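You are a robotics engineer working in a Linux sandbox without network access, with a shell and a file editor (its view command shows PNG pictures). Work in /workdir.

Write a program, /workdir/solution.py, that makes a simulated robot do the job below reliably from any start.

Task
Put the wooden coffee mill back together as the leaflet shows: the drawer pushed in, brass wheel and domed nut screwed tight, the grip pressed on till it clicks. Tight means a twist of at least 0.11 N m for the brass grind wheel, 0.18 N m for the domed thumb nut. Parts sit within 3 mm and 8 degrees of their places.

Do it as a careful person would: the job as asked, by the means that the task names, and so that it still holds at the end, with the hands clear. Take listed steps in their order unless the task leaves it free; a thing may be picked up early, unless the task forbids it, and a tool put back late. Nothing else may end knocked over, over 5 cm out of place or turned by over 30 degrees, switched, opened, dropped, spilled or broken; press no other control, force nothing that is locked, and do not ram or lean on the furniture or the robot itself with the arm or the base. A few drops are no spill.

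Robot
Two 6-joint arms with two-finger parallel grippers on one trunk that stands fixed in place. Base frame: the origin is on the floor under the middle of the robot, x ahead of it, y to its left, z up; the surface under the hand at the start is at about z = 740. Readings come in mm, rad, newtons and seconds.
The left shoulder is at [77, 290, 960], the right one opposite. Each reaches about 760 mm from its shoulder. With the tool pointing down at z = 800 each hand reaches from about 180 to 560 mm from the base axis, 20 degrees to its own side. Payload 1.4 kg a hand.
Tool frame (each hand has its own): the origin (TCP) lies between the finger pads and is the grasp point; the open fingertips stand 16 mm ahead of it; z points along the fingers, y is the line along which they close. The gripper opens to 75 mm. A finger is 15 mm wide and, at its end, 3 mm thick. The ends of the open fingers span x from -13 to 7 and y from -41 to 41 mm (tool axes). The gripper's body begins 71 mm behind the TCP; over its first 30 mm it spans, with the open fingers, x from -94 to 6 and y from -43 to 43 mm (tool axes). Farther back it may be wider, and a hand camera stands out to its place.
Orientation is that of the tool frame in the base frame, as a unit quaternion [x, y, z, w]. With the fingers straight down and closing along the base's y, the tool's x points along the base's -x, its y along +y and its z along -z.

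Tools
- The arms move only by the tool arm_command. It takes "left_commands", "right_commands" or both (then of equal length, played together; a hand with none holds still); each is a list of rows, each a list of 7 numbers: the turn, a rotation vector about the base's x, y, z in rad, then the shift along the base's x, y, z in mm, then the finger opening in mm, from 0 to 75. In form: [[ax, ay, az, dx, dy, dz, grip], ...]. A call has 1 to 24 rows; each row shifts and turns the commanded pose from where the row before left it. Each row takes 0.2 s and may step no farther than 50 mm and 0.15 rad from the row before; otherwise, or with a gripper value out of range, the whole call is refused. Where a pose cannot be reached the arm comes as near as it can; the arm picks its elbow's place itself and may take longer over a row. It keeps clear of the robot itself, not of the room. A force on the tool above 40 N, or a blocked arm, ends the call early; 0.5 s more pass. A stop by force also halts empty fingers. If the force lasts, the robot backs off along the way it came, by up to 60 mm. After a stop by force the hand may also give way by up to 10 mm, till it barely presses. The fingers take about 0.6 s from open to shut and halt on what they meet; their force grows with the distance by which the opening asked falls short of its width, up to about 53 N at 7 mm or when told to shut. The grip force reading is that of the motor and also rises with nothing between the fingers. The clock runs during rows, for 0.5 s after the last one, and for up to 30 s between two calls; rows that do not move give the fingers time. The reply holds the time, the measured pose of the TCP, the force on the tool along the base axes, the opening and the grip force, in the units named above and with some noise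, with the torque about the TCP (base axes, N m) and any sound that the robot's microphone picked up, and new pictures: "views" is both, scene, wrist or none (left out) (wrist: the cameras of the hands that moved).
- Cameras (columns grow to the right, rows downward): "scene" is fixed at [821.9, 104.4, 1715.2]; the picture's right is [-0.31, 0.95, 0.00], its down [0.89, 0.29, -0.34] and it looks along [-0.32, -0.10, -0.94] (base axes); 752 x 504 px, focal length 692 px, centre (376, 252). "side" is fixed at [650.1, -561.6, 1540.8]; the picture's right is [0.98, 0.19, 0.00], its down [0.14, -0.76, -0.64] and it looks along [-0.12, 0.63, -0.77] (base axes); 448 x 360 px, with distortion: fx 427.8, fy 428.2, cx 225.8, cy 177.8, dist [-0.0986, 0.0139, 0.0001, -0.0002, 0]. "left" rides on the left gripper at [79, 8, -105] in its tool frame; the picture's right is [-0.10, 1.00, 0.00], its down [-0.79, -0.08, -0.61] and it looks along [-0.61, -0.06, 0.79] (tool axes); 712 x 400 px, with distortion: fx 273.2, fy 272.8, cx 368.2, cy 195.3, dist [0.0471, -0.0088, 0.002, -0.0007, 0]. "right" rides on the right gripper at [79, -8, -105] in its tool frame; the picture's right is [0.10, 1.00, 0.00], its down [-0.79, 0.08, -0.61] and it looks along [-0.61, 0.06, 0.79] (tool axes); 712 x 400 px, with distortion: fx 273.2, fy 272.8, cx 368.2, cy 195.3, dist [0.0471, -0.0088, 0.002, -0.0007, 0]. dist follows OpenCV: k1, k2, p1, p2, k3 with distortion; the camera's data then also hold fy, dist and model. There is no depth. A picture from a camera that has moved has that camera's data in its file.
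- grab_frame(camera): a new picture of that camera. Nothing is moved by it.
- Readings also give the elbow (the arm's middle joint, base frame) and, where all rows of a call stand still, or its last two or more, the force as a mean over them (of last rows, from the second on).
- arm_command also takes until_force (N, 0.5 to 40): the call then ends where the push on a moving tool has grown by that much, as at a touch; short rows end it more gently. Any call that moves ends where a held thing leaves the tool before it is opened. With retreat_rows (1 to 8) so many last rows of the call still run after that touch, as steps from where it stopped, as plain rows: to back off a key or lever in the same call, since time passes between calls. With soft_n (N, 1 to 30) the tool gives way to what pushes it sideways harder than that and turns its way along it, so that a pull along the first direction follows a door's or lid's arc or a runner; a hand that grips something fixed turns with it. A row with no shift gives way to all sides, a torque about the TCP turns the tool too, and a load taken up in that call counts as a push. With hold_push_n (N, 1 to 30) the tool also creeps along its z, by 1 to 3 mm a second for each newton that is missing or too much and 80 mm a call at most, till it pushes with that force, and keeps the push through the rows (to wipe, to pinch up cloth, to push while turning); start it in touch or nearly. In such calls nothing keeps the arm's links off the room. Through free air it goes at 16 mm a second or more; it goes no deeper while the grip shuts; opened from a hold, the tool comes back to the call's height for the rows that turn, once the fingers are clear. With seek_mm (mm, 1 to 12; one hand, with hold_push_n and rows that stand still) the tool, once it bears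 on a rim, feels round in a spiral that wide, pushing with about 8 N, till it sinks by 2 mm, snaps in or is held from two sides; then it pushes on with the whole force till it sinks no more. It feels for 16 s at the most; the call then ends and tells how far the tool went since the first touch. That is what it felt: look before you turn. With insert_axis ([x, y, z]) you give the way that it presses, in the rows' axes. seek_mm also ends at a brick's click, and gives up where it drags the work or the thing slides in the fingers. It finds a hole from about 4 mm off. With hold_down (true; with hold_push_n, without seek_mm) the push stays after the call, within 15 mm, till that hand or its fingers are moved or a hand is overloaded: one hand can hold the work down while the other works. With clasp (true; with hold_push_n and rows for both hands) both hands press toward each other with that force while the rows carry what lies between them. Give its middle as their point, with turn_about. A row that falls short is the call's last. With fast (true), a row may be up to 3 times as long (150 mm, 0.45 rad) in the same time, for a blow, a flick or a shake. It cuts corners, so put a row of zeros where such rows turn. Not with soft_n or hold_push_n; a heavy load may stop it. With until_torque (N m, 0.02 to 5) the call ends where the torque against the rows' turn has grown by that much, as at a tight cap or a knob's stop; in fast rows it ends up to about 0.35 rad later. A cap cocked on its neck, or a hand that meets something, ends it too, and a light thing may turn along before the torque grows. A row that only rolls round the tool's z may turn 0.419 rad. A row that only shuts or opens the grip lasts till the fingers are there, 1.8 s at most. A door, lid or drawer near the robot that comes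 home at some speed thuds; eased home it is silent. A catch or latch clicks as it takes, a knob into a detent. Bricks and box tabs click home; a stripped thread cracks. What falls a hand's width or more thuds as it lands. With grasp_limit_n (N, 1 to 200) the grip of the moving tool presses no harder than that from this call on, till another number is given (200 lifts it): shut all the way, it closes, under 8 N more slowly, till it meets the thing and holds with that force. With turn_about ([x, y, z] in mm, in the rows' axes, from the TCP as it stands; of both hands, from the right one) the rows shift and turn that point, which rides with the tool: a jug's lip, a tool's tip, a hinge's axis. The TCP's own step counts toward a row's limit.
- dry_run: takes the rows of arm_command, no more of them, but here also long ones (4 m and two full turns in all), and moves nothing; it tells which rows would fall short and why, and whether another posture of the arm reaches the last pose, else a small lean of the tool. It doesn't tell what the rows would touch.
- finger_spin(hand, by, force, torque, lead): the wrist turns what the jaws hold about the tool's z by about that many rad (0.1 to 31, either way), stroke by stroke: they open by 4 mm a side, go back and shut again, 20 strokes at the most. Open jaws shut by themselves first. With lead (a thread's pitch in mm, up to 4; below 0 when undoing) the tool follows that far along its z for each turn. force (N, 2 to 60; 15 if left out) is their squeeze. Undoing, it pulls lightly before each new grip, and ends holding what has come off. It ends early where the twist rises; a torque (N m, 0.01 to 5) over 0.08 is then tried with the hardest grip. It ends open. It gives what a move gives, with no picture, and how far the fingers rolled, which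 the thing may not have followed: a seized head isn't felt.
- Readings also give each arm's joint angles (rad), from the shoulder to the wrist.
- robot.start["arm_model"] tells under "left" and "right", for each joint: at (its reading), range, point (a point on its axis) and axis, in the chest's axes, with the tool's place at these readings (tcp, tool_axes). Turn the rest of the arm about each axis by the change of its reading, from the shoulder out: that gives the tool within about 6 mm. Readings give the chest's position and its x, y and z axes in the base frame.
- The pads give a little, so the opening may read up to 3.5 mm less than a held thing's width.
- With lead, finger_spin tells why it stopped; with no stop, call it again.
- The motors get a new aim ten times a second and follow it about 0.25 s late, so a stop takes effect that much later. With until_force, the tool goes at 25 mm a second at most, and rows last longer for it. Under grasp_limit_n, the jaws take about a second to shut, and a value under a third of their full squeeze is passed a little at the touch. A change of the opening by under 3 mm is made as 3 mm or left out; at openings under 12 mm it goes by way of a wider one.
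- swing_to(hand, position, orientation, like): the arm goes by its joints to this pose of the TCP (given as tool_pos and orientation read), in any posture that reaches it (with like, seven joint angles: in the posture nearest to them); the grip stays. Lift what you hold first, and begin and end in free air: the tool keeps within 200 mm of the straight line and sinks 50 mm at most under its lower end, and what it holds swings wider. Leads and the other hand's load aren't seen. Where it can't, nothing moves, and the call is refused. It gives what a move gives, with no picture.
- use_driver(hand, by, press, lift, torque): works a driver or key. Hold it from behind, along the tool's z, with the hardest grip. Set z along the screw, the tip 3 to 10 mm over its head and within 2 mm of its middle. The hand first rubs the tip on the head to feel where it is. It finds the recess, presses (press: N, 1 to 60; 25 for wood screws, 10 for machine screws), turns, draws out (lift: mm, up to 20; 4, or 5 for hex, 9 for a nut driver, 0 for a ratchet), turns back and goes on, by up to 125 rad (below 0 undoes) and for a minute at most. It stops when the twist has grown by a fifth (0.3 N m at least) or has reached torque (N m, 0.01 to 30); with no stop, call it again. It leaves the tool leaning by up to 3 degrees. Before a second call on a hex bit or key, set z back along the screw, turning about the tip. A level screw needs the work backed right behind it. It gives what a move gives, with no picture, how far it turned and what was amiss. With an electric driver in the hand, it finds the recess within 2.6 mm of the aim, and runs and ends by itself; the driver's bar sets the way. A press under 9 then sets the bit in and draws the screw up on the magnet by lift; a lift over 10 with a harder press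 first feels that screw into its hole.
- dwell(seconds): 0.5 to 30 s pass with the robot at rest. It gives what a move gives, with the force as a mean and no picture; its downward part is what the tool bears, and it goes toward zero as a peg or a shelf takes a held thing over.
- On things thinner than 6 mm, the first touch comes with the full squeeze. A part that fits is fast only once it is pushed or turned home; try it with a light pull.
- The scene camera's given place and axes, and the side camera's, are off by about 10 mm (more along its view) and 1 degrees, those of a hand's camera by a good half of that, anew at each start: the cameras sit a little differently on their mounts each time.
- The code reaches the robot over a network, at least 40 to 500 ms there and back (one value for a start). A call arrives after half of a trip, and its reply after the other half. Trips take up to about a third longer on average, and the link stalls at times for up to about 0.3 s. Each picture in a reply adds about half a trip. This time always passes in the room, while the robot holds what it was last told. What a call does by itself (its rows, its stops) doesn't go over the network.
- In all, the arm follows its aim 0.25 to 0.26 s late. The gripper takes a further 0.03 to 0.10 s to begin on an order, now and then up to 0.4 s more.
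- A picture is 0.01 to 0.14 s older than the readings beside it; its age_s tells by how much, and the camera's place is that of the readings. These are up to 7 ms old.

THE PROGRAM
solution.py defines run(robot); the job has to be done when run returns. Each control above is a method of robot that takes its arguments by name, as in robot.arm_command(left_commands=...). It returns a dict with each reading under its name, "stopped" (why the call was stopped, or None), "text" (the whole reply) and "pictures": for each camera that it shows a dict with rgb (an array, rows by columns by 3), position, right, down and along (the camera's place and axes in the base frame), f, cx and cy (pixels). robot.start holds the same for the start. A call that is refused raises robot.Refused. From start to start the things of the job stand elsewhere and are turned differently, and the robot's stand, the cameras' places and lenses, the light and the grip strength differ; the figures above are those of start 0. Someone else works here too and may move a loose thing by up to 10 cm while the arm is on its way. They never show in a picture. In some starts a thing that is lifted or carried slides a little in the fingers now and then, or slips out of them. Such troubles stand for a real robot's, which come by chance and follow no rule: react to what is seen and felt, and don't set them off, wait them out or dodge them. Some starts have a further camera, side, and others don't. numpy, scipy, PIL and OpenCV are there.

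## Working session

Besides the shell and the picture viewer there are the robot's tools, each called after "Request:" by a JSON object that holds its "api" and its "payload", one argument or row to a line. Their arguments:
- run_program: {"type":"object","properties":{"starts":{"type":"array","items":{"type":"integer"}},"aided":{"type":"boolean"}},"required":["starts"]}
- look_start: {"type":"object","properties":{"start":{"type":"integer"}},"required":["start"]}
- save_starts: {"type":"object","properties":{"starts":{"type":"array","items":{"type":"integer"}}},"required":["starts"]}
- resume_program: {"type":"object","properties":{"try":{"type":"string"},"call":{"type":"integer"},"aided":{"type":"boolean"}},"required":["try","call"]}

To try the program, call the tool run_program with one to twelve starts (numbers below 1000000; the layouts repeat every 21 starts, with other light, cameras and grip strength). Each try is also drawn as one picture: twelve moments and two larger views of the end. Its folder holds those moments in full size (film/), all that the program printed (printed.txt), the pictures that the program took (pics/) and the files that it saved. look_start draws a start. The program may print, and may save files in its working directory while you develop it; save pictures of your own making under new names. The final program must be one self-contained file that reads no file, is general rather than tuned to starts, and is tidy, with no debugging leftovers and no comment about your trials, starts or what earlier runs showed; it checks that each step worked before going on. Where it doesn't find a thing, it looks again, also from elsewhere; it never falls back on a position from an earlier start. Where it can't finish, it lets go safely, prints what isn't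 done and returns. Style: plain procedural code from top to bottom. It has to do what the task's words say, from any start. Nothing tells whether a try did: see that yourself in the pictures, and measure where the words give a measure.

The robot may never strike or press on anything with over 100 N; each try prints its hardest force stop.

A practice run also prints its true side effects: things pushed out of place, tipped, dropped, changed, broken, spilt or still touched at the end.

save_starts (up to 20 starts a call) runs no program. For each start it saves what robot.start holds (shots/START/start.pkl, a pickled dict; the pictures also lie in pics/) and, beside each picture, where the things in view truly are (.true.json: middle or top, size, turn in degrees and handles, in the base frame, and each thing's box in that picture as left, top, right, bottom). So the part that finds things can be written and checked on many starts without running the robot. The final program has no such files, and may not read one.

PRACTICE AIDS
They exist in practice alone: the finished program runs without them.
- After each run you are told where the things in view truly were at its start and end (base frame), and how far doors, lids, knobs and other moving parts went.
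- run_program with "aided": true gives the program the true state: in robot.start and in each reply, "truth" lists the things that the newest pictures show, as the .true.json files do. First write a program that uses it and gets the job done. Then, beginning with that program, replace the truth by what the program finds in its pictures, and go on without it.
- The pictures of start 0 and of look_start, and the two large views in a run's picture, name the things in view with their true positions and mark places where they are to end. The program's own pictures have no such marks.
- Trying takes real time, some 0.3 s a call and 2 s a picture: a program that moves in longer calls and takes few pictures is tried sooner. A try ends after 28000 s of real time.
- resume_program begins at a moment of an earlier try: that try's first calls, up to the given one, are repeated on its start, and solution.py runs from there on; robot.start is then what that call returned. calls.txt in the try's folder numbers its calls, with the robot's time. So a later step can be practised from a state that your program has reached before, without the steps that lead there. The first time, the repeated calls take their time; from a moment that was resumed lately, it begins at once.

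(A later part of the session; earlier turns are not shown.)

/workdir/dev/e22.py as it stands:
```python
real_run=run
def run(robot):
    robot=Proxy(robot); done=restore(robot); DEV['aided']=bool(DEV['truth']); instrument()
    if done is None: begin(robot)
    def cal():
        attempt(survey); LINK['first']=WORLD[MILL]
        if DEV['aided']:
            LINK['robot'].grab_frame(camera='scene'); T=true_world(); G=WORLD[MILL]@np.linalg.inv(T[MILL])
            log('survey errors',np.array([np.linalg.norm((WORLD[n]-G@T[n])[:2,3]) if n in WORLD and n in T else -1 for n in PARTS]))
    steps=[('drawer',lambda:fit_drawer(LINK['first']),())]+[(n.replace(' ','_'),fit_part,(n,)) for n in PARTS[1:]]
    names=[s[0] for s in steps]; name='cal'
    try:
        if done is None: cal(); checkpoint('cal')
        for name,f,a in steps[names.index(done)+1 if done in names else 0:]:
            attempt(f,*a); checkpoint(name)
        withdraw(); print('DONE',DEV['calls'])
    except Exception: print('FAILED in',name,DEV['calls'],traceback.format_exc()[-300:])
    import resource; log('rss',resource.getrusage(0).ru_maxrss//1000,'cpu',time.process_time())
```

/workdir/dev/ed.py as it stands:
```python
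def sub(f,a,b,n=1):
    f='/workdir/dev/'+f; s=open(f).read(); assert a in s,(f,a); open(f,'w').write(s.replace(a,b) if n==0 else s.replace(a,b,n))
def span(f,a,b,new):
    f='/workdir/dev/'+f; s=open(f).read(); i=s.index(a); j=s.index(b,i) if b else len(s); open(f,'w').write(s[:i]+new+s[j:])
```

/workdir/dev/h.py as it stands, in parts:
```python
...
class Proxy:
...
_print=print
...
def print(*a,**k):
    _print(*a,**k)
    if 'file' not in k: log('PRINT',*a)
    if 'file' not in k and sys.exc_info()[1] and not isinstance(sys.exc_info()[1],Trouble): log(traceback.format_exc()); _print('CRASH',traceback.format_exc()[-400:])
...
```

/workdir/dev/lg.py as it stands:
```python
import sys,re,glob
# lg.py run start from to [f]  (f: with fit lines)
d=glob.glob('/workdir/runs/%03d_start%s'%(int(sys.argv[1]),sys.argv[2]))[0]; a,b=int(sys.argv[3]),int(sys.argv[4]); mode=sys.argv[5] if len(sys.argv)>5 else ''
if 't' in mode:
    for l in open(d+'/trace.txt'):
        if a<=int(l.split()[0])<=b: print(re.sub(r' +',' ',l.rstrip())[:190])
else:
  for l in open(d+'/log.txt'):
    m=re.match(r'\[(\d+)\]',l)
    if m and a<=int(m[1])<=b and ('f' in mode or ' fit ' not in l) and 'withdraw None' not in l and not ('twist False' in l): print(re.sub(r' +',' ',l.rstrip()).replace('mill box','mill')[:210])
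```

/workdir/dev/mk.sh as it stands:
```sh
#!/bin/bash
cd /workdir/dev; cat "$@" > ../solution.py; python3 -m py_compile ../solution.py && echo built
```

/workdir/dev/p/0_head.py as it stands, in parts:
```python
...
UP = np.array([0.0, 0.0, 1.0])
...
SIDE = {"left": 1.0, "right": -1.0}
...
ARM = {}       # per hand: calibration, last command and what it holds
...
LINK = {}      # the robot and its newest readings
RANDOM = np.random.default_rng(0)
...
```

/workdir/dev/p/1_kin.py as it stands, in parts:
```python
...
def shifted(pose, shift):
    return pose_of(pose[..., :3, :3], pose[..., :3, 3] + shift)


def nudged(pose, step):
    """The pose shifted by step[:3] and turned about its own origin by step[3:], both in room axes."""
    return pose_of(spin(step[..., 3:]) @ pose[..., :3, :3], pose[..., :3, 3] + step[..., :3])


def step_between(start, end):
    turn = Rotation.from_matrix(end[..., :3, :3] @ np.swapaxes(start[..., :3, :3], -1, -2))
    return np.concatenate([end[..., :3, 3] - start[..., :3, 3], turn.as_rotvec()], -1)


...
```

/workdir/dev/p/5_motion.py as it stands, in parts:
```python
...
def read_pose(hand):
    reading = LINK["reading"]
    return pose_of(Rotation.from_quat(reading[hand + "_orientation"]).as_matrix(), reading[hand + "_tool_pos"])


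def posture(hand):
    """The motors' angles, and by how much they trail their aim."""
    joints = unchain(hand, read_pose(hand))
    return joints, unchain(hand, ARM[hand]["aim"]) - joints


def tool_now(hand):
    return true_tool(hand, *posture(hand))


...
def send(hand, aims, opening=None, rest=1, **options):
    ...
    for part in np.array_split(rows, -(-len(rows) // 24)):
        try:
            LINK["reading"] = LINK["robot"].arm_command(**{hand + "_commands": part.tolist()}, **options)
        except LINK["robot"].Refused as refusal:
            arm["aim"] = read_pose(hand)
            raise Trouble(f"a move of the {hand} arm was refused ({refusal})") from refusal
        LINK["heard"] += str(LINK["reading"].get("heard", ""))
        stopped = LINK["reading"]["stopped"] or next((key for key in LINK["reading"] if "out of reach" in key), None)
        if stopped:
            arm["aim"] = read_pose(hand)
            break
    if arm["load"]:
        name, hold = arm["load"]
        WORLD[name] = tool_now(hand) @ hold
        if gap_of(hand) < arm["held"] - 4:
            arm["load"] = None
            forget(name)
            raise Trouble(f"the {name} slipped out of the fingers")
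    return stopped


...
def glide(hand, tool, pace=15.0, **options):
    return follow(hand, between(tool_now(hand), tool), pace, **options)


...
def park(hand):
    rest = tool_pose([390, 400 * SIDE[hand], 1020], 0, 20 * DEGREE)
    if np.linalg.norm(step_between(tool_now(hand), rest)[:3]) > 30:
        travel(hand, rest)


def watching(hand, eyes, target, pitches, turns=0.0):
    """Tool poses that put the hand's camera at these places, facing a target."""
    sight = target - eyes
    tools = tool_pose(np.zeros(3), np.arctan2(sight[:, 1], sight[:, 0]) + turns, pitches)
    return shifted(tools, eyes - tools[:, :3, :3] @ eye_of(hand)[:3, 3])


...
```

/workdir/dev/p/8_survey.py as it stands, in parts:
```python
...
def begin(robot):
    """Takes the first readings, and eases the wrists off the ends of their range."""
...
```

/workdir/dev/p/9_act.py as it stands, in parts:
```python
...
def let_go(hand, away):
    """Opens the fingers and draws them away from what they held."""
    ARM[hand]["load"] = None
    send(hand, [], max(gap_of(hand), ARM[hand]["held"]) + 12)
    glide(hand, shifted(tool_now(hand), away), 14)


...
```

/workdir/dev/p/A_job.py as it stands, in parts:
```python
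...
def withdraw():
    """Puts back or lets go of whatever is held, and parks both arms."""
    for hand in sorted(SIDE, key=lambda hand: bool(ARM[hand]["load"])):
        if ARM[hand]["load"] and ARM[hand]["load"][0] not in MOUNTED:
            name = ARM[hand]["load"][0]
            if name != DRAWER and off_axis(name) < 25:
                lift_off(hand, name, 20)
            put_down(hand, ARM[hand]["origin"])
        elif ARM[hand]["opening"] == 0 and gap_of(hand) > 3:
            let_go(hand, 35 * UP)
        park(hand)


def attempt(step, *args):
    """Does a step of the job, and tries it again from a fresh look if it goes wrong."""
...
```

Request:
{"api": "resume_program", "payload": {
  "try": "058_start46",
  "call": 453
}}

```text
start 46: the program ran to its end; ended at 1125 s after 51 calls; force stops 0; side effects: none; picture: runs/062_start46/film.png
truly, at the start (base frame, mm): table mill box middle [464.0, 9.0, 835.0], turned 95.0 degrees; cone burr middle [641.0, 3.0, 753.0], turned 61.0 degrees; ring burr middle [456.0, -99.0, 750.0], turned 87.0 degrees; white sleeve middle [534.0, -237.0, 751.0], turned 67.0 degrees; green hopper middle [452.0, -217.0, 764.0], turned 91.0 degrees; red lock ring middle [482.0, 209.0, 744.0], turned 79.0 degrees; black crank middle [538.0, 175.0, 751.0], turned 91.0 degrees; grounds tray middle [707.0, -144.0, 759.0], turned 22.0 degrees; brass grind wheel middle [452.0, 121.0, 746.0], turned 123.0 degrees; domed thumb nut middle [607.0, 90.0, 751.0], turned 126.0 degrees; wooden crank grip middle [724.0, 163.0, 759.0], turned 91.0 degrees; leaflet middle [261.0, -620.0, 873.0], turned 90.0 degrees; leaflet middle [267.0, -3.0, 873.0], turned 90.0 degrees; blue clock rim middle [490.0, -415.0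, 749.0], turned 90.0 degrees; tide clock case middle [515.0, -620.0, 760.0], turned 90.0 degrees; clock cell middle [644.0, -485.0, 755.0], turned 90.0 degrees
truly, at the end (base frame, mm): table mill box middle [463.0, 5.0, 835.0], turned 95.0 degrees; cone burr middle [463.0, 5.0, 838.0], turned 32.0 degrees; ring burr middle [336.0, -323.0, 762.0], turned -90.0 degrees; white sleeve middle [463.0, 5.0, 862.0], turned 120.0 degrees; green hopper middle [463.0, 5.0, 855.0], turned 95.0 degrees; red lock ring middle [482.0, 209.0, 744.0], turned 79.0 degrees; black crank middle [538.0, 175.0, 751.0], turned 91.0 degrees; grounds tray middle [483.0, 6.0, 773.0], turned 95.0 degrees; brass grind wheel middle [463.0, 5.0, 887.0], turned 111.0 degrees; domed thumb nut middle [607.0, 90.0, 751.0], turned 126.0 degrees; wooden crank grip middle [724.0, 163.0, 759.0], turned 91.0 degrees; blue clock rim middle [490.0, -415.0, 749.0], turned 90.0 degrees; leaflet middle [260.0, -620.0, 873.0], turned 90.0 degrees; red clock hand middle [633.0, -393.0, 746.0], turned 160.0 degrees; clock cell middle [644.0, -485.0, 755.0], turned 90.0 degrees; cell cradle middle [645.0, -485.0, 747.0], turned 90.0 degrees
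 left 1023.3 lag [ 0.1 -2.4  0.1] jlag [ 0.3  0.1 -0.1  0.   0.1  0.5] F [-0.5, 0.2, 0.0]
 left 1027.3 lag [ 0.1 -2.4  0.1] jlag [ 0.3  0.1 -0.1  0.   0.1  0.5] F [0.2, 0.5, -0.2]
left mean lag [-0.4 -0.2  0.1] [-0.1  0.2  0.1] sd [1.2 1.  0.5]
right mean lag [4.1 9.1 2.4] [ -5.6  -0.9 -22.1] sd [0.9 0.7 0.8]
time_s: 1058.8
left_tool_pos: [396.2, 386.9, 1018.0]
left_orientation: [0.017, 0.991, -0.001, 0.131]
left_force: [1.2, 1.0, 1.0]
left_torque: [-0.05, 0.01, 0.01]
left_finger_gap: 42.0
left_grasp_force: 0.1
left_joint angles: [-0.253, 0.227, 0.0, 1.407, 1.255, 1.499, -0.279]
left_elbow: [136.9, 320.0, 1217.1]
right_tool_pos: [382.5, -353.4, 1053.4]
right_orientation: [0.341, 0.913, -0.162, 0.157]
right_force: [0.5, -0.7, -0.5]
right_torque: [-0.02, -0.01, 0.0]
right_finger_gap: 42.9
right_grasp_force: 0.1
right_joint angles: [-0.037, 0.183, 0.0, 1.335, 1.414, 1.977, 0.635]
right_elbow: [128.1, -302.1, 1219.9]
chest position: [0.1, -0.0, 960.0]
chest axes: [[1.0, 0.0, 0.0], [0.0, 1.0, 0.0], [0.0, 0.0, 1.0]]
swung left 1058.8 lag [ 0.3 -0.1 -0.4] jlag [-0.2 -0.2  0.2 -0.2  0.4 -0.2] F [1.2, 1.0, 1.0]
left mean lag [-0.1 -0.1  0.2] [0.1 0.1 0.1] sd [1.3 1.  1.1]
right mean lag [-0.6  0.1 -0. ] [-0.2  0.  -0.1] sd [1.2 0.5 0.7]
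swung right 1092.7 lag [-0.7  0.5 -0. ] jlag [-0.2  0.3 -0.3  0.1  0.3 -0.3] F [-0.7, 0.6, -0.7]
left mean lag [-0.2  0.1 -0.6] [-0.1  0.  -0. ] sd [1.2 0.3 1.2]
right mean lag [-0.9 -0.1 -0.1] [-0. -0. -0.] sd [0.6 0.6 0.9]
```

```bash
cd /workdir/dev; cat > e30.py <<'E'
def run(robot):
    robot=Proxy(robot); begin(robot)
    def show(h,tag=''):
        r=LINK['reading']; j,l=posture(h); _print(tag,h,r['time_s'],'lag',step_between(ARM[h]['aim'],read_pose(h))[:3],'jlag',np.degrees(l),'F',r[h+'_force'])
    def probe(h):
        a=tool_now(h); L=[]
        for k in range(12):
            glide(h,shifted(a,RANDOM.normal(0,15,3)),rest=2); L.append(step_between(ARM[h]['aim'],read_pose(h)))
        _print(h,'mean lag',np.mean(L,0)[:3],np.degrees(np.mean(L,0)[3:]),'sd',np.std(L,0)[:3])
    park('left'); park('right'); probe('left')
    for h in SIDE:
        ARM[h]['aim']=a=nudged(ARM[h]['aim'],np.r_[6,-8,5,0.02,0.02,-0.03]); show(h,'off')
        LINK['reading']=r=robot.swing_to(hand=h,position=a[:3,3].tolist(),orientation=Rotation.from_matrix(a[:3,:3]).as_quat().tolist(),like=LINK['reading'][h+'_joint angles'])
        show(h,'swung'); probe(h)
    for k in range(3):
        h='left'; glide(h,shifted(tool_now(h),[0,15*(-1)**k,10*(-1)**k])); a=ARM[h]['aim']; show(h,'before')
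        LINK['reading']=r=robot.swing_to(hand=h,position=a[:3,3].tolist(),orientation=Rotation.from_matrix(a[:3,:3]).as_quat().tolist(),like=LINK['reading'][h+'_joint angles'])
        show(h,'swung')
    probe('left')
E
./mk.sh p/*.py h.py e30.py
```

```text
built
```

Request:
{"api": "run_program", "payload": {
  "starts": [46],
  "aided": true
}}

```text
start 46: the program ran to its end; ended at 114 s after 60 calls; force stops 0; side effects: none; picture: runs/063_start46/film.png
truly, at the start (base frame, mm): table mill box middle [464.0, 9.0, 835.0], turned 95.0 degrees; cone burr middle [641.0, 3.0, 753.0], turned 61.0 degrees; ring burr middle [456.0, -99.0, 750.0], turned 87.0 degrees; white sleeve middle [534.0, -237.0, 751.0], turned 67.0 degrees; green hopper middle [452.0, -217.0, 764.0], turned 91.0 degrees; red lock ring middle [482.0, 209.0, 744.0], turned 79.0 degrees; black crank middle [538.0, 175.0, 751.0], turned 91.0 degrees; grounds tray middle [707.0, -144.0, 759.0], turned 22.0 degrees; brass grind wheel middle [452.0, 121.0, 746.0], turned 123.0 degrees; domed thumb nut middle [607.0, 90.0, 751.0], turned 126.0 degrees; wooden crank grip middle [724.0, 163.0, 759.0], turned 91.0 degrees; leaflet middle [261.0, -620.0, 873.0], turned 90.0 degrees; leaflet middle [267.0, -3.0, 873.0], turned 90.0 degrees; blue clock rim middle [490.0, -415.0, 749.0], turned 90.0 degrees; tide clock case middle [515.0, -620.0, 760.0], turned 90.0 degrees; clock cell middle [644.0, -485.0, 755.0], turned 90.0 degrees
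truly, at the end (base frame, mm): table mill box middle [464.0, 9.0, 835.0], turned 95.0 degrees; cone burr middle [641.0, 3.0, 753.0], turned 61.0 degrees; ring burr middle [456.0, -99.0, 750.0], turned 87.0 degrees; white sleeve middle [534.0, -237.0, 751.0], turned 67.0 degrees; green hopper middle [452.0, -217.0, 764.0], turned 91.0 degrees; red lock ring middle [482.0, 209.0, 744.0], turned 79.0 degrees; black crank middle [538.0, 175.0, 751.0], turned 91.0 degrees; grounds tray middle [707.0, -144.0, 759.0], turned 22.0 degrees; brass grind wheel middle [452.0, 121.0, 746.0], turned 123.0 degrees; domed thumb nut middle [607.0, 90.0, 751.0], turned 126.0 degrees; wooden crank grip middle [724.0, 163.0, 759.0], turned 91.0 degrees; blue clock rim middle [490.0, -415.0, 749.0], turned 90.0 degrees; leaflet middle [261.0, -620.0, 873.0], turned 90.0 degrees; tide clock case middle [515.0, -620.0, 760.0], turned 90.0 degrees; red clock hand middle [633.0, -393.0, 746.0], turned 160.0 degrees; clock cell middle [644.0, -485.0, 755.0], turned 90.0 degrees
left mean lag [-0.6 -0.2 -0.3] [-0.1  0.1 -0. ] sd [1.1 0.5 0.6]
off left 30.8 lag [-7.7  7.9 -4.7] jlag [-2.4  2.4 -4.2  2.8  1.8 -0.2] F [-0.7, -0.7, -0.3]
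swung left 31.6 lag [-0.6 -0.   0.1] jlag [-0.1  0.2 -0.2  0.1  0.1 -0.1] F [-2.3, -0.2, -1.4]
left mean lag [ 0.1 -0.5 -0.4] [ 0. -0.  0.] sd [1.  0.8 1.5]
off right 56.7 lag [-7.   7.6 -2.2] jlag [-1.1  3.4 -4.7  2.5  0.4  1. ] F [0.5, -0.6, -1.1]
swung right 57.5 lag [-0.6 -0.1 -0.4] jlag [-0.   0.5 -0.8  0.7  0.2 -0. ] F [-2.7, 0.9, -1.6]
right mean lag [ 0.1  0.2 -0.3] [ 0.   0.1 -0. ] sd [0.6 0.8 2.1]
before left 84.1 lag [ 1.2 -1.1  0.2] jlag [ 0.3 -0.1  0.1  0.1 -0.2  0.5] F [-2.2, -0.7, -2.0]
swung left 84.9 lag [ 0.8 -0.3  0.3] jlag [ 0.1 -0.   0.1  0.1 -0.1  0.3] F [1.1, 0.1, -0.5]
before left 86.5 lag [ 0.7  1.  -0.9] jlag [-0.1 -0.4  0.3 -0.1  0.1 -0.4] F [0.1, 0.1, 0.3]
swung left 87.2 lag [ 0.7  0.6 -0.4] jlag [-0.1 -0.4  0.4 -0.2  0.1 -0.3] F [0.9, 1.0, 0.3]
before left 88.8 lag [-0.4 -0.4 -0.6] jlag [ 0.1  0.5 -0.7  0.6 -0.3  0.5] F [-1.3, 0.6, -0.3]
swung left 89.6 lag [-0.4 -0.6  0.5] jlag [ 0.2  0.4 -0.4  0.3 -0.3  0.5] F [-1.5, -0.7, -1.9]
left mean lag [-0.7 -0.5 -0. ] [ 0.   0.1 -0. ] sd [0.9 0.7 0.7]
```

```bash
cd /workdir/dev; cp -r p p_bak58; cat > x.py <<'E'
from ed import *
sub('p/5_motion.py','''        if stopped:
            arm["aim"] = read_pose(hand)
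            break
''','''        if stopped:
            # A stop of one arm leaves both aiming at where they are.
            for side in SIDE if LINK["reading"]["stopped"] else [hand]:
                ARM[side]["aim"] = read_pose(side)
            break
''')
sub('p/5_motion.py','''def watching(hand''','''def anchor(hand):
    """Rows are steps from the robot's own aim, which may stray from the noted one: in free air, this makes the two alike."""
    aim = ARM[hand]["aim"]
    try:
        LINK["reading"] = LINK["robot"].swing_to(hand=hand, position=aim[:3, 3].tolist(), like=LINK["reading"][hand + "_joint angles"],
                                                 orientation=Rotation.from_matrix(aim[:3, :3]).as_quat().tolist())
    except LINK["robot"].Refused as refusal:
        print(f"The {hand} arm keeps its aim ({refusal}).")


def watching(hand''')
sub('p/A_job.py','''            let_go(hand, 35 * UP)
        park(hand)
''','''            let_go(hand, 35 * UP)
        park(hand)
    for hand in SIDE:
        anchor(hand)
''')
E
python3 x.py; cat > e30.py <<'E'
def run(robot):
    robot=Proxy(robot); begin(robot)
    def show(h,tag=''):
        r=LINK['reading']; j,l=posture(h); _print(tag,h,r['time_s'],'lag',step_between(ARM[h]['aim'],read_pose(h))[:3])
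    def probe(h):
        a=tool_now(h); L=[]
        for k in range(12):
            glide(h,shifted(a,RANDOM.normal(0,15,3)),rest=2); L.append(step_between(ARM[h]['aim'],read_pose(h)))
        _print(h,'mean lag',np.mean(L,0)[:3],np.degrees(np.mean(L,0)[3:]),'sd',np.std(L,0)[:3])
    withdraw(); a=tool_now('right')
    for k in range(12):
        glide('right',shifted(a,[0,-10,0])); glide('right',a,3); anchor('left')
        if k%3==0: show('right')
    probe('right')
E
./mk.sh p/*.py h.py e30.py
```

```text
built
```

Request:
{"api": "run_program", "payload": {
  "starts": [46],
  "aided": true
}}

```text
start 46: the program ran to its end; ended at 84 s after 54 calls; force stops 0; side effects: none; picture: runs/064_start46/film.png
truly, at the start (base frame, mm): table mill box middle [464.0, 9.0, 835.0], turned 95.0 degrees; cone burr middle [641.0, 3.0, 753.0], turned 61.0 degrees; ring burr middle [456.0, -99.0, 750.0], turned 87.0 degrees; white sleeve middle [534.0, -237.0, 751.0], turned 67.0 degrees; green hopper middle [452.0, -217.0, 764.0], turned 91.0 degrees; red lock ring middle [482.0, 209.0, 744.0], turned 79.0 degrees; black crank middle [538.0, 175.0, 751.0], turned 91.0 degrees; grounds tray middle [707.0, -144.0, 759.0], turned 22.0 degrees; brass grind wheel middle [452.0, 121.0, 746.0], turned 123.0 degrees; domed thumb nut middle [607.0, 90.0, 751.0], turned 126.0 degrees; wooden crank grip middle [724.0, 163.0, 759.0], turned 91.0 degrees; leaflet middle [261.0, -620.0, 873.0], turned 90.0 degrees; leaflet middle [267.0, -3.0, 873.0], turned 90.0 degrees; blue clock rim middle [490.0, -415.0, 749.0], turned 90.0 degrees; tide clock case middle [515.0, -620.0, 760.0], turned 90.0 degrees; clock cell middle [644.0, -485.0, 755.0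], turned 90.0 degrees
truly, at the end (base frame, mm): table mill box middle [464.0, 9.0, 835.0], turned 95.0 degrees; cone burr middle [641.0, 3.0, 753.0], turned 61.0 degrees; ring burr middle [456.0, -99.0, 750.0], turned 87.0 degrees; white sleeve middle [534.0, -237.0, 751.0], turned 67.0 degrees; green hopper middle [452.0, -217.0, 764.0], turned 91.0 degrees; red lock ring middle [482.0, 209.0, 744.0], turned 79.0 degrees; black crank middle [538.0, 175.0, 751.0], turned 91.0 degrees; grounds tray middle [707.0, -144.0, 759.0], turned 22.0 degrees; brass grind wheel middle [452.0, 121.0, 746.0], turned 123.0 degrees; domed thumb nut middle [607.0, 90.0, 751.0], turned 126.0 degrees; wooden crank grip middle [724.0, 163.0, 759.0], turned 91.0 degrees; blue clock rim middle [490.0, -415.0, 749.0], turned 90.0 degrees; leaflet middle [261.0, -620.0, 873.0], turned 90.0 degrees; red clock hand middle [633.0, -393.0, 746.0], turned 160.0 degrees; tide clock case middle [515.0, -620.0, 760.0], turned 90.0 degrees; clock cell middle [644.0, -485.0, 755.0], turned 90.0 degrees
 right 14.8 lag [ 0.6 -0.3 -1.4]
 right 27.7 lag [ 0.6 -0.6 -1. ]
 right 40.6 lag [ 0.6 -1.3 -0.7]
 right 53.6 lag [ 0.6 -1.5 -0.9]
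right mean lag [-0.   0.   0.2] [ 0.  -0.1 -0.2] sd [0.9 0.4 1.5]
```

```bash
cd /workdir/dev; ./mk.sh p/*.py h.py e22.py
```

```text
built
```

Request:
{"api": "run_program", "payload": {
  "starts": [46,49,52,53,54,55,56,57],
  "aided": true
}}

```text
start 46: the program ran to its end; ended at 1583 s after 684 calls; force stops 0; side effects: none; picture: runs/065_start46/film.png
truly, at the start (base frame, mm): table mill box middle [464.0, 9.0, 835.0], turned 95.0 degrees; cone burr middle [641.0, 3.0, 753.0], turned 61.0 degrees; ring burr middle [456.0, -99.0, 750.0], turned 87.0 degrees; white sleeve middle [534.0, -237.0, 751.0], turned 67.0 degrees; green hopper middle [452.0, -217.0, 764.0], turned 91.0 degrees; red lock ring middle [482.0, 209.0, 744.0], turned 79.0 degrees; black crank middle [538.0, 175.0, 751.0], turned 91.0 degrees; grounds tray middle [707.0, -144.0, 759.0], turned 22.0 degrees; brass grind wheel middle [452.0, 121.0, 746.0], turned 123.0 degrees; domed thumb nut middle [607.0, 90.0, 751.0], turned 126.0 degrees; wooden crank grip middle [724.0, 163.0, 759.0], turned 91.0 degrees; leaflet middle [261.0, -620.0, 873.0], turned 90.0 degrees; leaflet middle [267.0, -3.0, 873.0], turned 90.0 degrees; blue clock rim middle [490.0, -415.0, 749.0], turned 90.0 degrees; tide clock case middle [515.0, -620.0, 760.0], turned 90.0 degrees; clock cell middle [644.0, -485.0, 755.0], turned 90.0 degrees
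truly, at the end (base frame, mm): table mill box middle [463.0, 5.0, 835.0], turned 93.0 degrees; cone burr middle [464.0, 6.0, 838.0], turned 89.0 degrees; ring burr middle [464.0, 6.0, 835.0], turned 70.0 degrees; white sleeve middle [463.0, 6.0, 862.0], turned 121.0 degrees; green hopper middle [464.0, 6.0, 855.0], turned 94.0 degrees; red lock ring middle [463.0, 5.0, 897.0], turned 28.0 degrees; black crank middle [461.0, 43.0, 912.0], turned 92.0 degrees; grounds tray middle [484.0, 6.0, 773.0], turned 94.0 degrees; brass grind wheel middle [463.0, 5.0, 887.0], turned 165.0 degrees; domed thumb nut middle [463.0, 5.0, 928.0], turned 114.0 degrees; wooden crank grip middle [460.0, 83.0, 927.0], turned 74.0 degrees; blue clock rim middle [490.0, -415.0, 749.0], turned 90.0 degrees; leaflet middle [261.0, -620.0, 873.0], turned 90.0 degrees; red clock hand middle [633.0, -393.0, 746.0], turned 160.0 degrees; tide clock case middle [515.0, -620.0, 760.0], turned 90.0 degrees; clock cell middle [644.0, -485.0, 755.0], turned 90.0 degrees
   [430] STOP stopped in row 4 (left hand): the held thing left the tool; the commanded pose is now the measured one
Trying again, as the lock ring slipped out of the fingers.
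DONE 684

start 49: the program ran to its end; ended at 1825 s after 717 calls; force stops 0; side effects: none; picture: runs/065_start49/film.png
truly, at the start (base frame, mm): table mill box middle [471.0, -4.0, 835.0], turned 103.0 degrees; cone burr middle [550.0, -126.0, 753.0], turned 72.0 degrees; ring burr middle [470.0, -129.0, 750.0], turned 121.0 degrees; white sleeve middle [584.0, -198.0, 751.0], turned 61.0 degrees; green hopper middle [434.0, -252.0, 764.0], turned 94.0 degrees; red lock ring middle [405.0, 160.0, 744.0], turned 79.0 degrees; black crank middle [510.0, 205.0, 751.0], turned 122.0 degrees; grounds tray middle [688.0, -62.0, 759.0], turned 10.0 degrees; brass grind wheel middle [410.0, 109.0, 746.0], turned 76.0 degrees; domed thumb nut middle [622.0, 50.0, 751.0], turned 111.0 degrees; wooden crank grip middle [517.0, 122.0, 759.0], turned 70.0 degrees; leaflet middle [269.0, 3.0, 873.0], turned 91.0 degrees; deck board middle [380.0, 730.0, 747.0], turned 180.0 degrees; blue clock rim middle [490.0, -415.0, 749.0], turned 90.0 degrees
truly, at the end (base frame, mm): table mill box middle [465.0, -4.0, 835.0], turned 96.0 degrees; cone burr middle [465.0, -4.0, 838.0], turned 91.0 degrees; ring burr middle [465.0, -4.0, 835.0], turned 112.0 degrees; white sleeve middle [465.0, -4.0, 862.0], turned 99.0 degrees; green hopper middle [465.0, -3.0, 855.0], turned 97.0 degrees; red lock ring middle [465.0, -4.0, 897.0], turned 77.0 degrees; black crank middle [460.0, 33.0, 912.0], turned 96.0 degrees; grounds tray middle [486.0, -2.0, 773.0], turned 96.0 degrees; brass grind wheel middle [465.0, -4.0, 887.0], turned 127.0 degrees; domed thumb nut middle [465.0, -4.0, 928.0], turned 96.0 degrees; wooden crank grip middle [456.0, 73.0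, 927.0], turned 82.0 degrees; blue clock rim middle [490.0, -415.0, 749.0], turned 90.0 degrees; leaflet middle [261.0, -620.0, 873.0], turned 90.0 degrees; red clock hand middle [633.0, -393.0, 746.0], turned 160.0 degrees; tide clock case middle [515.0, -620.0, 760.0], turned 90.0 degrees; clock cell middle [644.0, -485.0, 755.0], turned 90.0 degrees
Trying again, as the right arm was stopped on its way.
DONE 717

start 52: the program ran to its end; ended at 1720 s after 708 calls; force stops 0; side effects: none; picture: runs/065_start52/film.png
truly, at the start (base frame, mm): table mill box middle [529.0, -2.0, 835.0], turned 101.0 degrees; cone burr middle [494.0, -127.0, 753.0], turned 94.0 degrees; ring burr middle [435.0, -148.0, 750.0], turned 78.0 degrees; white sleeve middle [557.0, -231.0, 751.0], turned 117.0 degrees; green hopper middle [444.0, -238.0, 764.0], turned 93.0 degrees; red lock ring middle [449.0, 195.0, 744.0], turned 72.0 degrees; black crank middle [531.0, 158.0, 751.0], turned 63.0 degrees; grounds tray middle [714.0, -161.0, 759.0], turned -15.0 degrees; brass grind wheel middle [426.0, 119.0, 746.0], turned 105.0 degrees; domed thumb nut middle [642.0, 97.0, 751.0], turned 60.0 degrees; wooden crank grip middle [513.0, 285.0, 759.0], turned 72.0 degrees; leaflet middle [286.0, -4.0, 873.0], turned 90.0 degrees; leaflet middle [261.0, -620.0, 873.0], turned 90.0 degrees; blue clock rim middle [490.0, -415.0, 749.0], turned 90.0 degrees; tide clock case middle [515.0, -620.0, 760.0], turned 90.0 degrees; clock cell middle [644.0, -485.0, 755.0], turned 90.0 degrees
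truly, at the end (base frame, mm): table mill box middle [525.0, -2.0, 835.0], turned 100.0 degrees; cone burr middle [525.0, -2.0, 838.0], turned 95.0 degrees; ring burr middle [525.0, -2.0, 835.0], turned 118.0 degrees; white sleeve middle [525.0, -2.0, 862.0], turned 130.0 degrees; green hopper middle [525.0, -2.0, 855.0], turned 102.0 degrees; red lock ring middle [525.0, -3.0, 897.0], turned 44.0 degrees; black crank middle [517.0, 35.0, 912.0], turned 102.0 degrees; grounds tray middle [545.0, 1.0, 773.0], turned 101.0 degrees; brass grind wheel middle [525.0, -2.0, 887.0], turned 171.0 degrees; domed thumb nut middle [525.0, -2.0, 928.0], turned 51.0 degrees; wooden crank grip middle [509.0, 74.0, 928.0], turned 47.0 degrees; blue clock rim middle [490.0, -415.0, 749.0], turned 90.0 degrees; leaflet middle [261.0, -620.0, 873.0], turned 90.0 degrees; red clock hand middle [634.0, -393.0, 746.0], turned 160.0 degrees; clock cell middle [644.0, -485.0, 755.0], turned 90.0 degrees; tide clock case middle [515.0, -620.0, 760.0], turned 90.0 degrees
Trying again, as the brass wheel is not where it was.
DONE 708

start 53: the program ran to its end; ended at 1575 s after 655 calls; force stops 0; side effects: none; picture: runs/065_start53/film.png
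truly, at the start (base frame, mm): table mill box middle [465.0, -23.0, 835.0], turned 92.0 degrees; cone burr middle [505.0, -138.0, 753.0], turned 68.0 degrees; ring burr middle [427.0, -175.0, 750.0], turned 81.0 degrees; white sleeve middle [517.0, -215.0, 751.0], turned 93.0 degrees; green hopper middle [449.0, -265.0, 764.0], turned 90.0 degrees; red lock ring middle [477.0, 229.0, 744.0], turned 105.0 degrees; black crank middle [570.0, 153.0, 751.0], turned 89.0 degrees; grounds tray middle [638.0, -147.0, 759.0], turned 14.0 degrees; brass grind wheel middle [442.0, 122.0, 746.0], turned 120.0 degrees; domed thumb nut middle [571.0, 30.0, 751.0], turned 83.0 degrees; wooden crank grip middle [722.0, 130.0, 759.0], turned 101.0 degrees; leaflet middle [261.0, -620.0, 873.0], turned 90.0 degrees; blue clock rim middle [490.0, -415.0, 749.0], turned 90.0 degrees; deck board middle [380.0, 730.0, 747.0], turned 180.0 degrees; tide clock case middle [515.0, -620.0, 760.0], turned 90.0 degrees
truly, at the end (base frame, mm): table mill box middle [478.0, -34.0, 835.0], turned 75.0 degrees; cone burr middle [477.0, -33.0, 838.0], turned 55.0 degrees; ring burr middle [478.0, -33.0, 835.0], turned 27.0 degrees; white sleeve middle [478.0, -33.0, 862.0], turned 91.0 degrees; green hopper middle [478.0, -34.0, 855.0], turned 75.0 degrees; red lock ring middle [478.0, -34.0, 897.0], turned 65.0 degrees; black crank middle [486.0, 4.0, 912.0], turned 78.0 degrees; grounds tray middle [498.0, -39.0, 773.0], turned 75.0 degrees; brass grind wheel middle [478.0, -34.0, 887.0], turned 157.0 degrees; domed thumb nut middle [478.0, -34.0, 928.0], turned 110.0 degrees; wooden crank grip middle [494.0, 43.0, 927.0], turned 86.0 degrees; blue clock rim middle [490.0, -415.0,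 749.0], turned 90.0 degrees; leaflet middle [261.0, -620.0, 873.0], turned 90.0 degrees; red clock hand middle [633.0, -393.0, 746.0], turned 160.0 degrees; tide clock case middle [515.0, -620.0, 760.0], turned 90.0 degrees; clock cell middle [644.0, -485.0, 755.0], turned 90.0 degrees
DONE 655

start 54: the program ran to its end; ended at 1729 s after 755 calls; force stops 0; side effects: none; picture: runs/065_start54/film.png
truly, at the start (base frame, mm): table mill box middle [444.0, -13.0, 835.0], turned 94.0 degrees; cone burr middle [567.0, -98.0, 753.0], turned 100.0 degrees; ring burr middle [464.0, -122.0, 750.0], turned 87.0 degrees; white sleeve middle [417.0, -152.0, 751.0], turned 98.0 degrees; green hopper middle [468.0, -238.0, 764.0], turned 101.0 degrees; red lock ring middle [464.0, 184.0, 744.0], turned 97.0 degrees; black crank middle [559.0, 114.0, 751.0], turned 100.0 degrees; grounds tray middle [704.0, -155.0, 759.0], turned -34.0 degrees; brass grind wheel middle [414.0, 123.0, 746.0], turned 63.0 degrees; domed thumb nut middle [680.0, 53.0, 751.0], turned 99.0 degrees; wooden crank grip middle [579.0, 238.0, 759.0], turned 88.0 degrees; leaflet middle [261.0, -10.0, 873.0], turned 90.0 degrees; blue clock rim middle [490.0, -415.0, 749.0], turned 90.0 degrees
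truly, at the end (base frame, mm): table mill box middle [442.0, -11.0, 835.0], turned 77.0 degrees; cone burr middle [441.0, -11.0, 838.0], turned 106.0 degrees; ring burr middle [441.0, -11.0, 835.0], turned 79.0 degrees; white sleeve middle [441.0, -10.0, 862.0], turned 90.0 degrees; green hopper middle [441.0, -10.0, 855.0], turned 77.0 degrees; red lock ring middle [441.0, -11.0, 897.0], turned 71.0 degrees; black crank middle [451.0, 26.0, 912.0], turned 75.0 degrees; grounds tray middle [461.0, -16.0, 773.0], turned 77.0 degrees; brass grind wheel middle [442.0, -11.0, 887.0], turned 83.0 degrees; domed thumb nut middle [442.0, -11.0, 928.0], turned 94.0 degrees; wooden crank grip middle [461.0, 65.0, 928.0], turned 60.0 degrees; blue clock rim middle [490.0, -415.0, 749.0], turned 90.0 degrees; leaflet middle [261.0, -620.0, 873.0], turned 90.0 degrees; red clock hand middle [633.0, -393.0, 746.0], turned 160.0 degrees; tide clock case middle [515.0, -620.0, 760.0], turned 90.0 degrees; clock cell middle [644.0, -485.0, 755.0], turned 90.0 degrees
Trying again, as the drawer does not go into its slot.
Trying again, as the brass wheel is not where it was.
DONE 755

start 55: the program ran to its end; ended at 1790 s after 687 calls; force stops 0; side effects: none; picture: runs/065_start55/film.png
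truly, at the start (base frame, mm): table mill box middle [451.0, 3.0, 835.0], turned 79.0 degrees; cone burr middle [550.0, -119.0, 753.0], turned 114.0 degrees; ring burr middle [462.0, -121.0, 750.0], turned 72.0 degrees; white sleeve middle [508.0, -208.0, 751.0], turned 72.0 degrees; green hopper middle [418.0, -241.0, 764.0], turned 86.0 degrees; red lock ring middle [482.0, 211.0, 744.0], turned 112.0 degrees; black crank middle [527.0, 186.0, 751.0], turned 90.0 degrees; grounds tray middle [751.0, -80.0, 759.0], turned 13.0 degrees; brass grind wheel middle [400.0, 143.0, 746.0], turned 83.0 degrees; domed thumb nut middle [633.0, 20.0, 751.0], turned 63.0 degrees; wooden crank grip middle [723.0, 72.0, 759.0], turned 104.0 degrees; leaflet middle [261.0, -620.0, 873.0], turned 90.0 degrees; leaflet middle [261.0, -10.0, 873.0], turned 90.0 degrees; blue clock rim middle [490.0, -415.0, 749.0], turned 90.0 degrees; tide clock case middle [515.0, -620.0, 760.0], turned 90.0 degrees; clock cell middle [644.0, -485.0, 755.0], turned 90.0 degrees
truly, at the end (base frame, mm): table mill box middle [451.0, 3.0, 835.0], turned 79.0 degrees; cone burr middle [452.0, 3.0, 838.0], turned 140.0 degrees; ring burr middle [451.0, 3.0, 835.0], turned 16.0 degrees; white sleeve middle [452.0, 3.0, 862.0], turned 113.0 degrees; green hopper middle [452.0, 3.0, 855.0], turned 79.0 degrees; red lock ring middle [451.0, 2.0, 897.0], turned 94.0 degrees; black crank middle [458.0, 40.0, 912.0], turned 78.0 degrees; grounds tray middle [471.0, -2.0, 773.0], turned 79.0 degrees; brass grind wheel middle [451.0, 3.0, 887.0], turned 123.0 degrees; domed thumb nut middle [451.0, 3.0, 928.0], turned 14.0 degrees; wooden crank grip middle [466.0, 79.0, 927.0], turned 105.0 degrees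; blue clock rim middle [490.0, -415.0, 749.0], turned 90.0 degrees; leaflet middle [261.0, -620.0, 873.0], turned 90.0 degrees; tide clock case middle [515.0, -620.0, 760.0], turned 90.0 degrees; red clock hand middle [633.0, -393.0, 746.0], turned 160.0 degrees; clock cell middle [644.0, -485.0, 755.0], turned 90.0 degrees
DONE 687

start 56: the program ran to its end; ended at 1691 s after 676 calls; force stops 0; side effects: none; picture: runs/065_start56/film.png
truly, at the start (base frame, mm): table mill box middle [446.0, -6.0, 835.0], turned 83.0 degrees; cone burr middle [639.0, -38.0, 753.0], turned 118.0 degrees; ring burr middle [451.0, -120.0, 750.0], turned 76.0 degrees; white sleeve middle [533.0, -230.0, 751.0], turned 100.0 degrees; green hopper middle [430.0, -224.0, 764.0], turned 71.0 degrees; red lock ring middle [415.0, 237.0, 744.0], turned 113.0 degrees; black crank middle [508.0, 143.0, 751.0], turned 122.0 degrees; grounds tray middle [616.0, -181.0, 759.0], turned -12.0 degrees; brass grind wheel middle [434.0, 129.0, 746.0], turned 116.0 degrees; domed thumb nut middle [562.0, 1.0, 751.0], turned 104.0 degrees; wooden crank grip middle [750.0, 128.0, 759.0], turned 120.0 degrees; leaflet middle [261.0, -10.0, 873.0], turned 90.0 degrees; blue clock rim middle [490.0, -415.0, 749.0], turned 90.0 degrees
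truly, at the end (base frame, mm): table mill box middle [444.0, -7.0, 835.0], turned 79.0 degrees; cone burr middle [444.0, -7.0, 838.0], turned 139.0 degrees; ring burr middle [444.0, -7.0, 835.0], turned 60.0 degrees; white sleeve middle [444.0, -6.0, 862.0], turned 113.0 degrees; green hopper middle [444.0, -6.0, 855.0], turned 80.0 degrees; red lock ring middle [443.0, -7.0, 897.0], turned 79.0 degrees; black crank middle [449.0, 31.0, 912.0], turned 80.0 degrees; grounds tray middle [464.0, -11.0, 773.0], turned 79.0 degrees; brass grind wheel middle [444.0, -7.0, 887.0], turned 150.0 degrees; domed thumb nut middle [444.0, -7.0, 928.0], turned 155.0 degrees; wooden crank grip middle [456.0, 70.0, 928.0], turned 104.0 degrees; blue clock rim middle [490.0, -415.0, 749.0], turned 90.0 degrees; leaflet middle [261.0, -620.0, 873.0], turned 90.0 degrees; red clock hand middle [633.0, -393.0, 746.0], turned 160.0 degrees; tide clock case middle [515.0, -620.0, 760.0], turned 90.0 degrees; clock cell middle [644.0, -485.0, 755.0], turned 90.0 degrees
DONE 676

start 57: the program ran to its end; ended at 1716 s after 667 calls; force stops 0; side effects: none; picture: runs/065_start57/film.png
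truly, at the start (base frame, mm): table mill box middle [465.0, -2.0, 835.0], turned 105.0 degrees; cone burr middle [542.0, -165.0, 753.0], turned 119.0 degrees; ring burr middle [423.0, -125.0, 750.0], turned 100.0 degrees; white sleeve middle [563.0, -219.0, 751.0], turned 114.0 degrees; green hopper middle [450.0, -230.0, 764.0], turned 110.0 degrees; red lock ring middle [550.0, 218.0, 744.0], turned 88.0 degrees; black crank middle [573.0, 107.0, 751.0], turned 85.0 degrees; grounds tray middle [633.0, -86.0, 759.0], turned 12.0 degrees; brass grind wheel middle [428.0, 121.0, 746.0], turned 81.0 degrees; domed thumb nut middle [693.0, 26.0, 751.0], turned 108.0 degrees; wooden crank grip middle [491.0, 234.0, 759.0], turned 123.0 degrees; leaflet middle [261.0, -620.0, 873.0], turned 90.0 degrees; leaflet middle [261.0, -10.0, 873.0], turned 90.0 degrees; blue clock rim middle [490.0, -415.0, 749.0], turned 90.0 degrees; tide clock case middle [515.0, -620.0, 760.0], turned 90.0 degrees; clock cell middle [644.0, -485.0, 755.0], turned 90.0 degrees
truly, at the end (base frame, mm): table mill box middle [465.0, -2.0, 835.0], turned 104.0 degrees; cone burr middle [465.0, -1.0, 838.0], turned 150.0 degrees; ring burr middle [465.0, -2.0, 835.0], turned 84.0 degrees; white sleeve middle [465.0, -1.0, 862.0], turned 117.0 degrees; green hopper middle [465.0, -2.0, 855.0], turned 106.0 degrees; red lock ring middle [465.0, -2.0, 897.0], turned 61.0 degrees; black crank middle [454.0, 35.0, 912.0], turned 106.0 degrees; grounds tray middle [485.0, 3.0, 773.0], turned 104.0 degrees; brass grind wheel middle [465.0, -2.0, 887.0], turned 126.0 degrees; domed thumb nut middle [465.0, -2.0, 928.0], turned 91.0 degrees; wooden crank grip middle [443.0, 73.0, 927.0], turned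 102.0 degrees; blue clock rim middle [490.0, -415.0, 749.0], turned 90.0 degrees; leaflet middle [261.0, -620.0, 873.0], turned 90.0 degrees; red clock hand middle [633.0, -393.0, 746.0], turned 160.0 degrees; tide clock case middle [515.0, -620.0, 760.0], turned 90.0 degrees; clock cell middle [644.0, -485.0, 755.0], turned 90.0 degrees
DONE 667
```

```bash
cd /workdir/dev; grep -n "PRINT Trying" ../runs/065_start49/log.txt ../runs/065_start54/log.txt | cut -c1-140; grep -h "EXTRA" ../runs/065_start*/log.txt | cut -c1-330 | grep -v heard | head -8; python3 lg.py 65 54 82 175 | cut -c1-190
```

```text
../runs/065_start49/log.txt:94:[107] PRINT Trying again, as the right arm was stopped on its way.
../runs/065_start54/log.txt:94:[168] PRINT Trying again, as the drawer does not go into its slot.
../runs/065_start54/log.txt:249:[389] PRINT Trying again, as the brass wheel is not where it was.
[107] EXTRA {'right hand out of reach, approached as far as the arm can': "row 10 (row 10: the arm would meet the robot's body; short by 11.0 mm and 0.035 rad)"}
[84] shift [0. 0.] -16
[88] shut at [69.6 -0.2 71.8]
[98] shifted [-0.5 1. ] -1.0 TRUE mill [0. 0. 0.] yaw 0.0 tilt 0 | mill [442. -10.] 77.0 0
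[98] take drawer right hd -33 p 46 [ 681.2 -173.8 740. ] lean 0 cpu 49
[107] unsettled [-1.1 -0.5 -2.4]
[107] shut at [16.8 15.6 24.5]
[109] took drawer gap 29.0
[116] drawer [ 2.6 -144.1 29.5] yaw 1.1 lean 4.8 TRUE drawer [ 1.2 -144.4 29. ] yaw 0.0 tilt 1 | mill [442. -10.] 77.0 0
[122] unsettled [ 0.9 -0.3 0.3]
[127] drawer [ -6.1 -131.3 21.3] yaw -2.1 lean 4.1 TRUE drawer [ -5.9 -130.5 15. ] yaw -2.0 tilt 6 | mill [442. -10.] 77.0 0
[132] drawer [ 4.3 -142.2 28.9] yaw 0.6 lean 0.2 TRUE drawer [ 2.9 -143. 27. ] yaw 0.0 tilt 4 | mill [442. -10.] 77.0 0
[139] drawer [ -6.4 -131. 21.1] yaw -1.5 lean 3.9 TRUE drawer [ -6.9 -130.7 15. ] yaw -2.0 tilt 6 | mill [442. -10.] 77.0 0
[144] drawer [ 4. -142.8 28.4] yaw 0.4 lean 0.2 TRUE drawer [ 2. -143.2 27. ] yaw 0.0 tilt 4 | mill [442. -10.] 77.0 0
[150] unsettled [-0.3 1.3 0.5]
[155] drawer [ -5.9 -130.9 21. ] yaw -1.3 lean 3.7 TRUE drawer [ -6.7 -129.7 15. ] yaw -1.0 tilt 6 | mill [442. -10.] 77.0 0
[160] drawer [ 2.8 -142.5 27.7] yaw 0.4 lean 0.2 TRUE drawer [ 1. -143.5 26. ] yaw 0.0 tilt 4 | mill [442. -10.] 77.0 0
[167] drawer [ -1.5 -125.3 19.9] yaw -1.5 lean 2.8 TRUE drawer [ -3.1 -124.7 15. ] yaw -2.0 tilt 5 | mill [442. -10.] 77.0 0
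[168] PRINT Trying again, as the drawer does not go into its slot.
```

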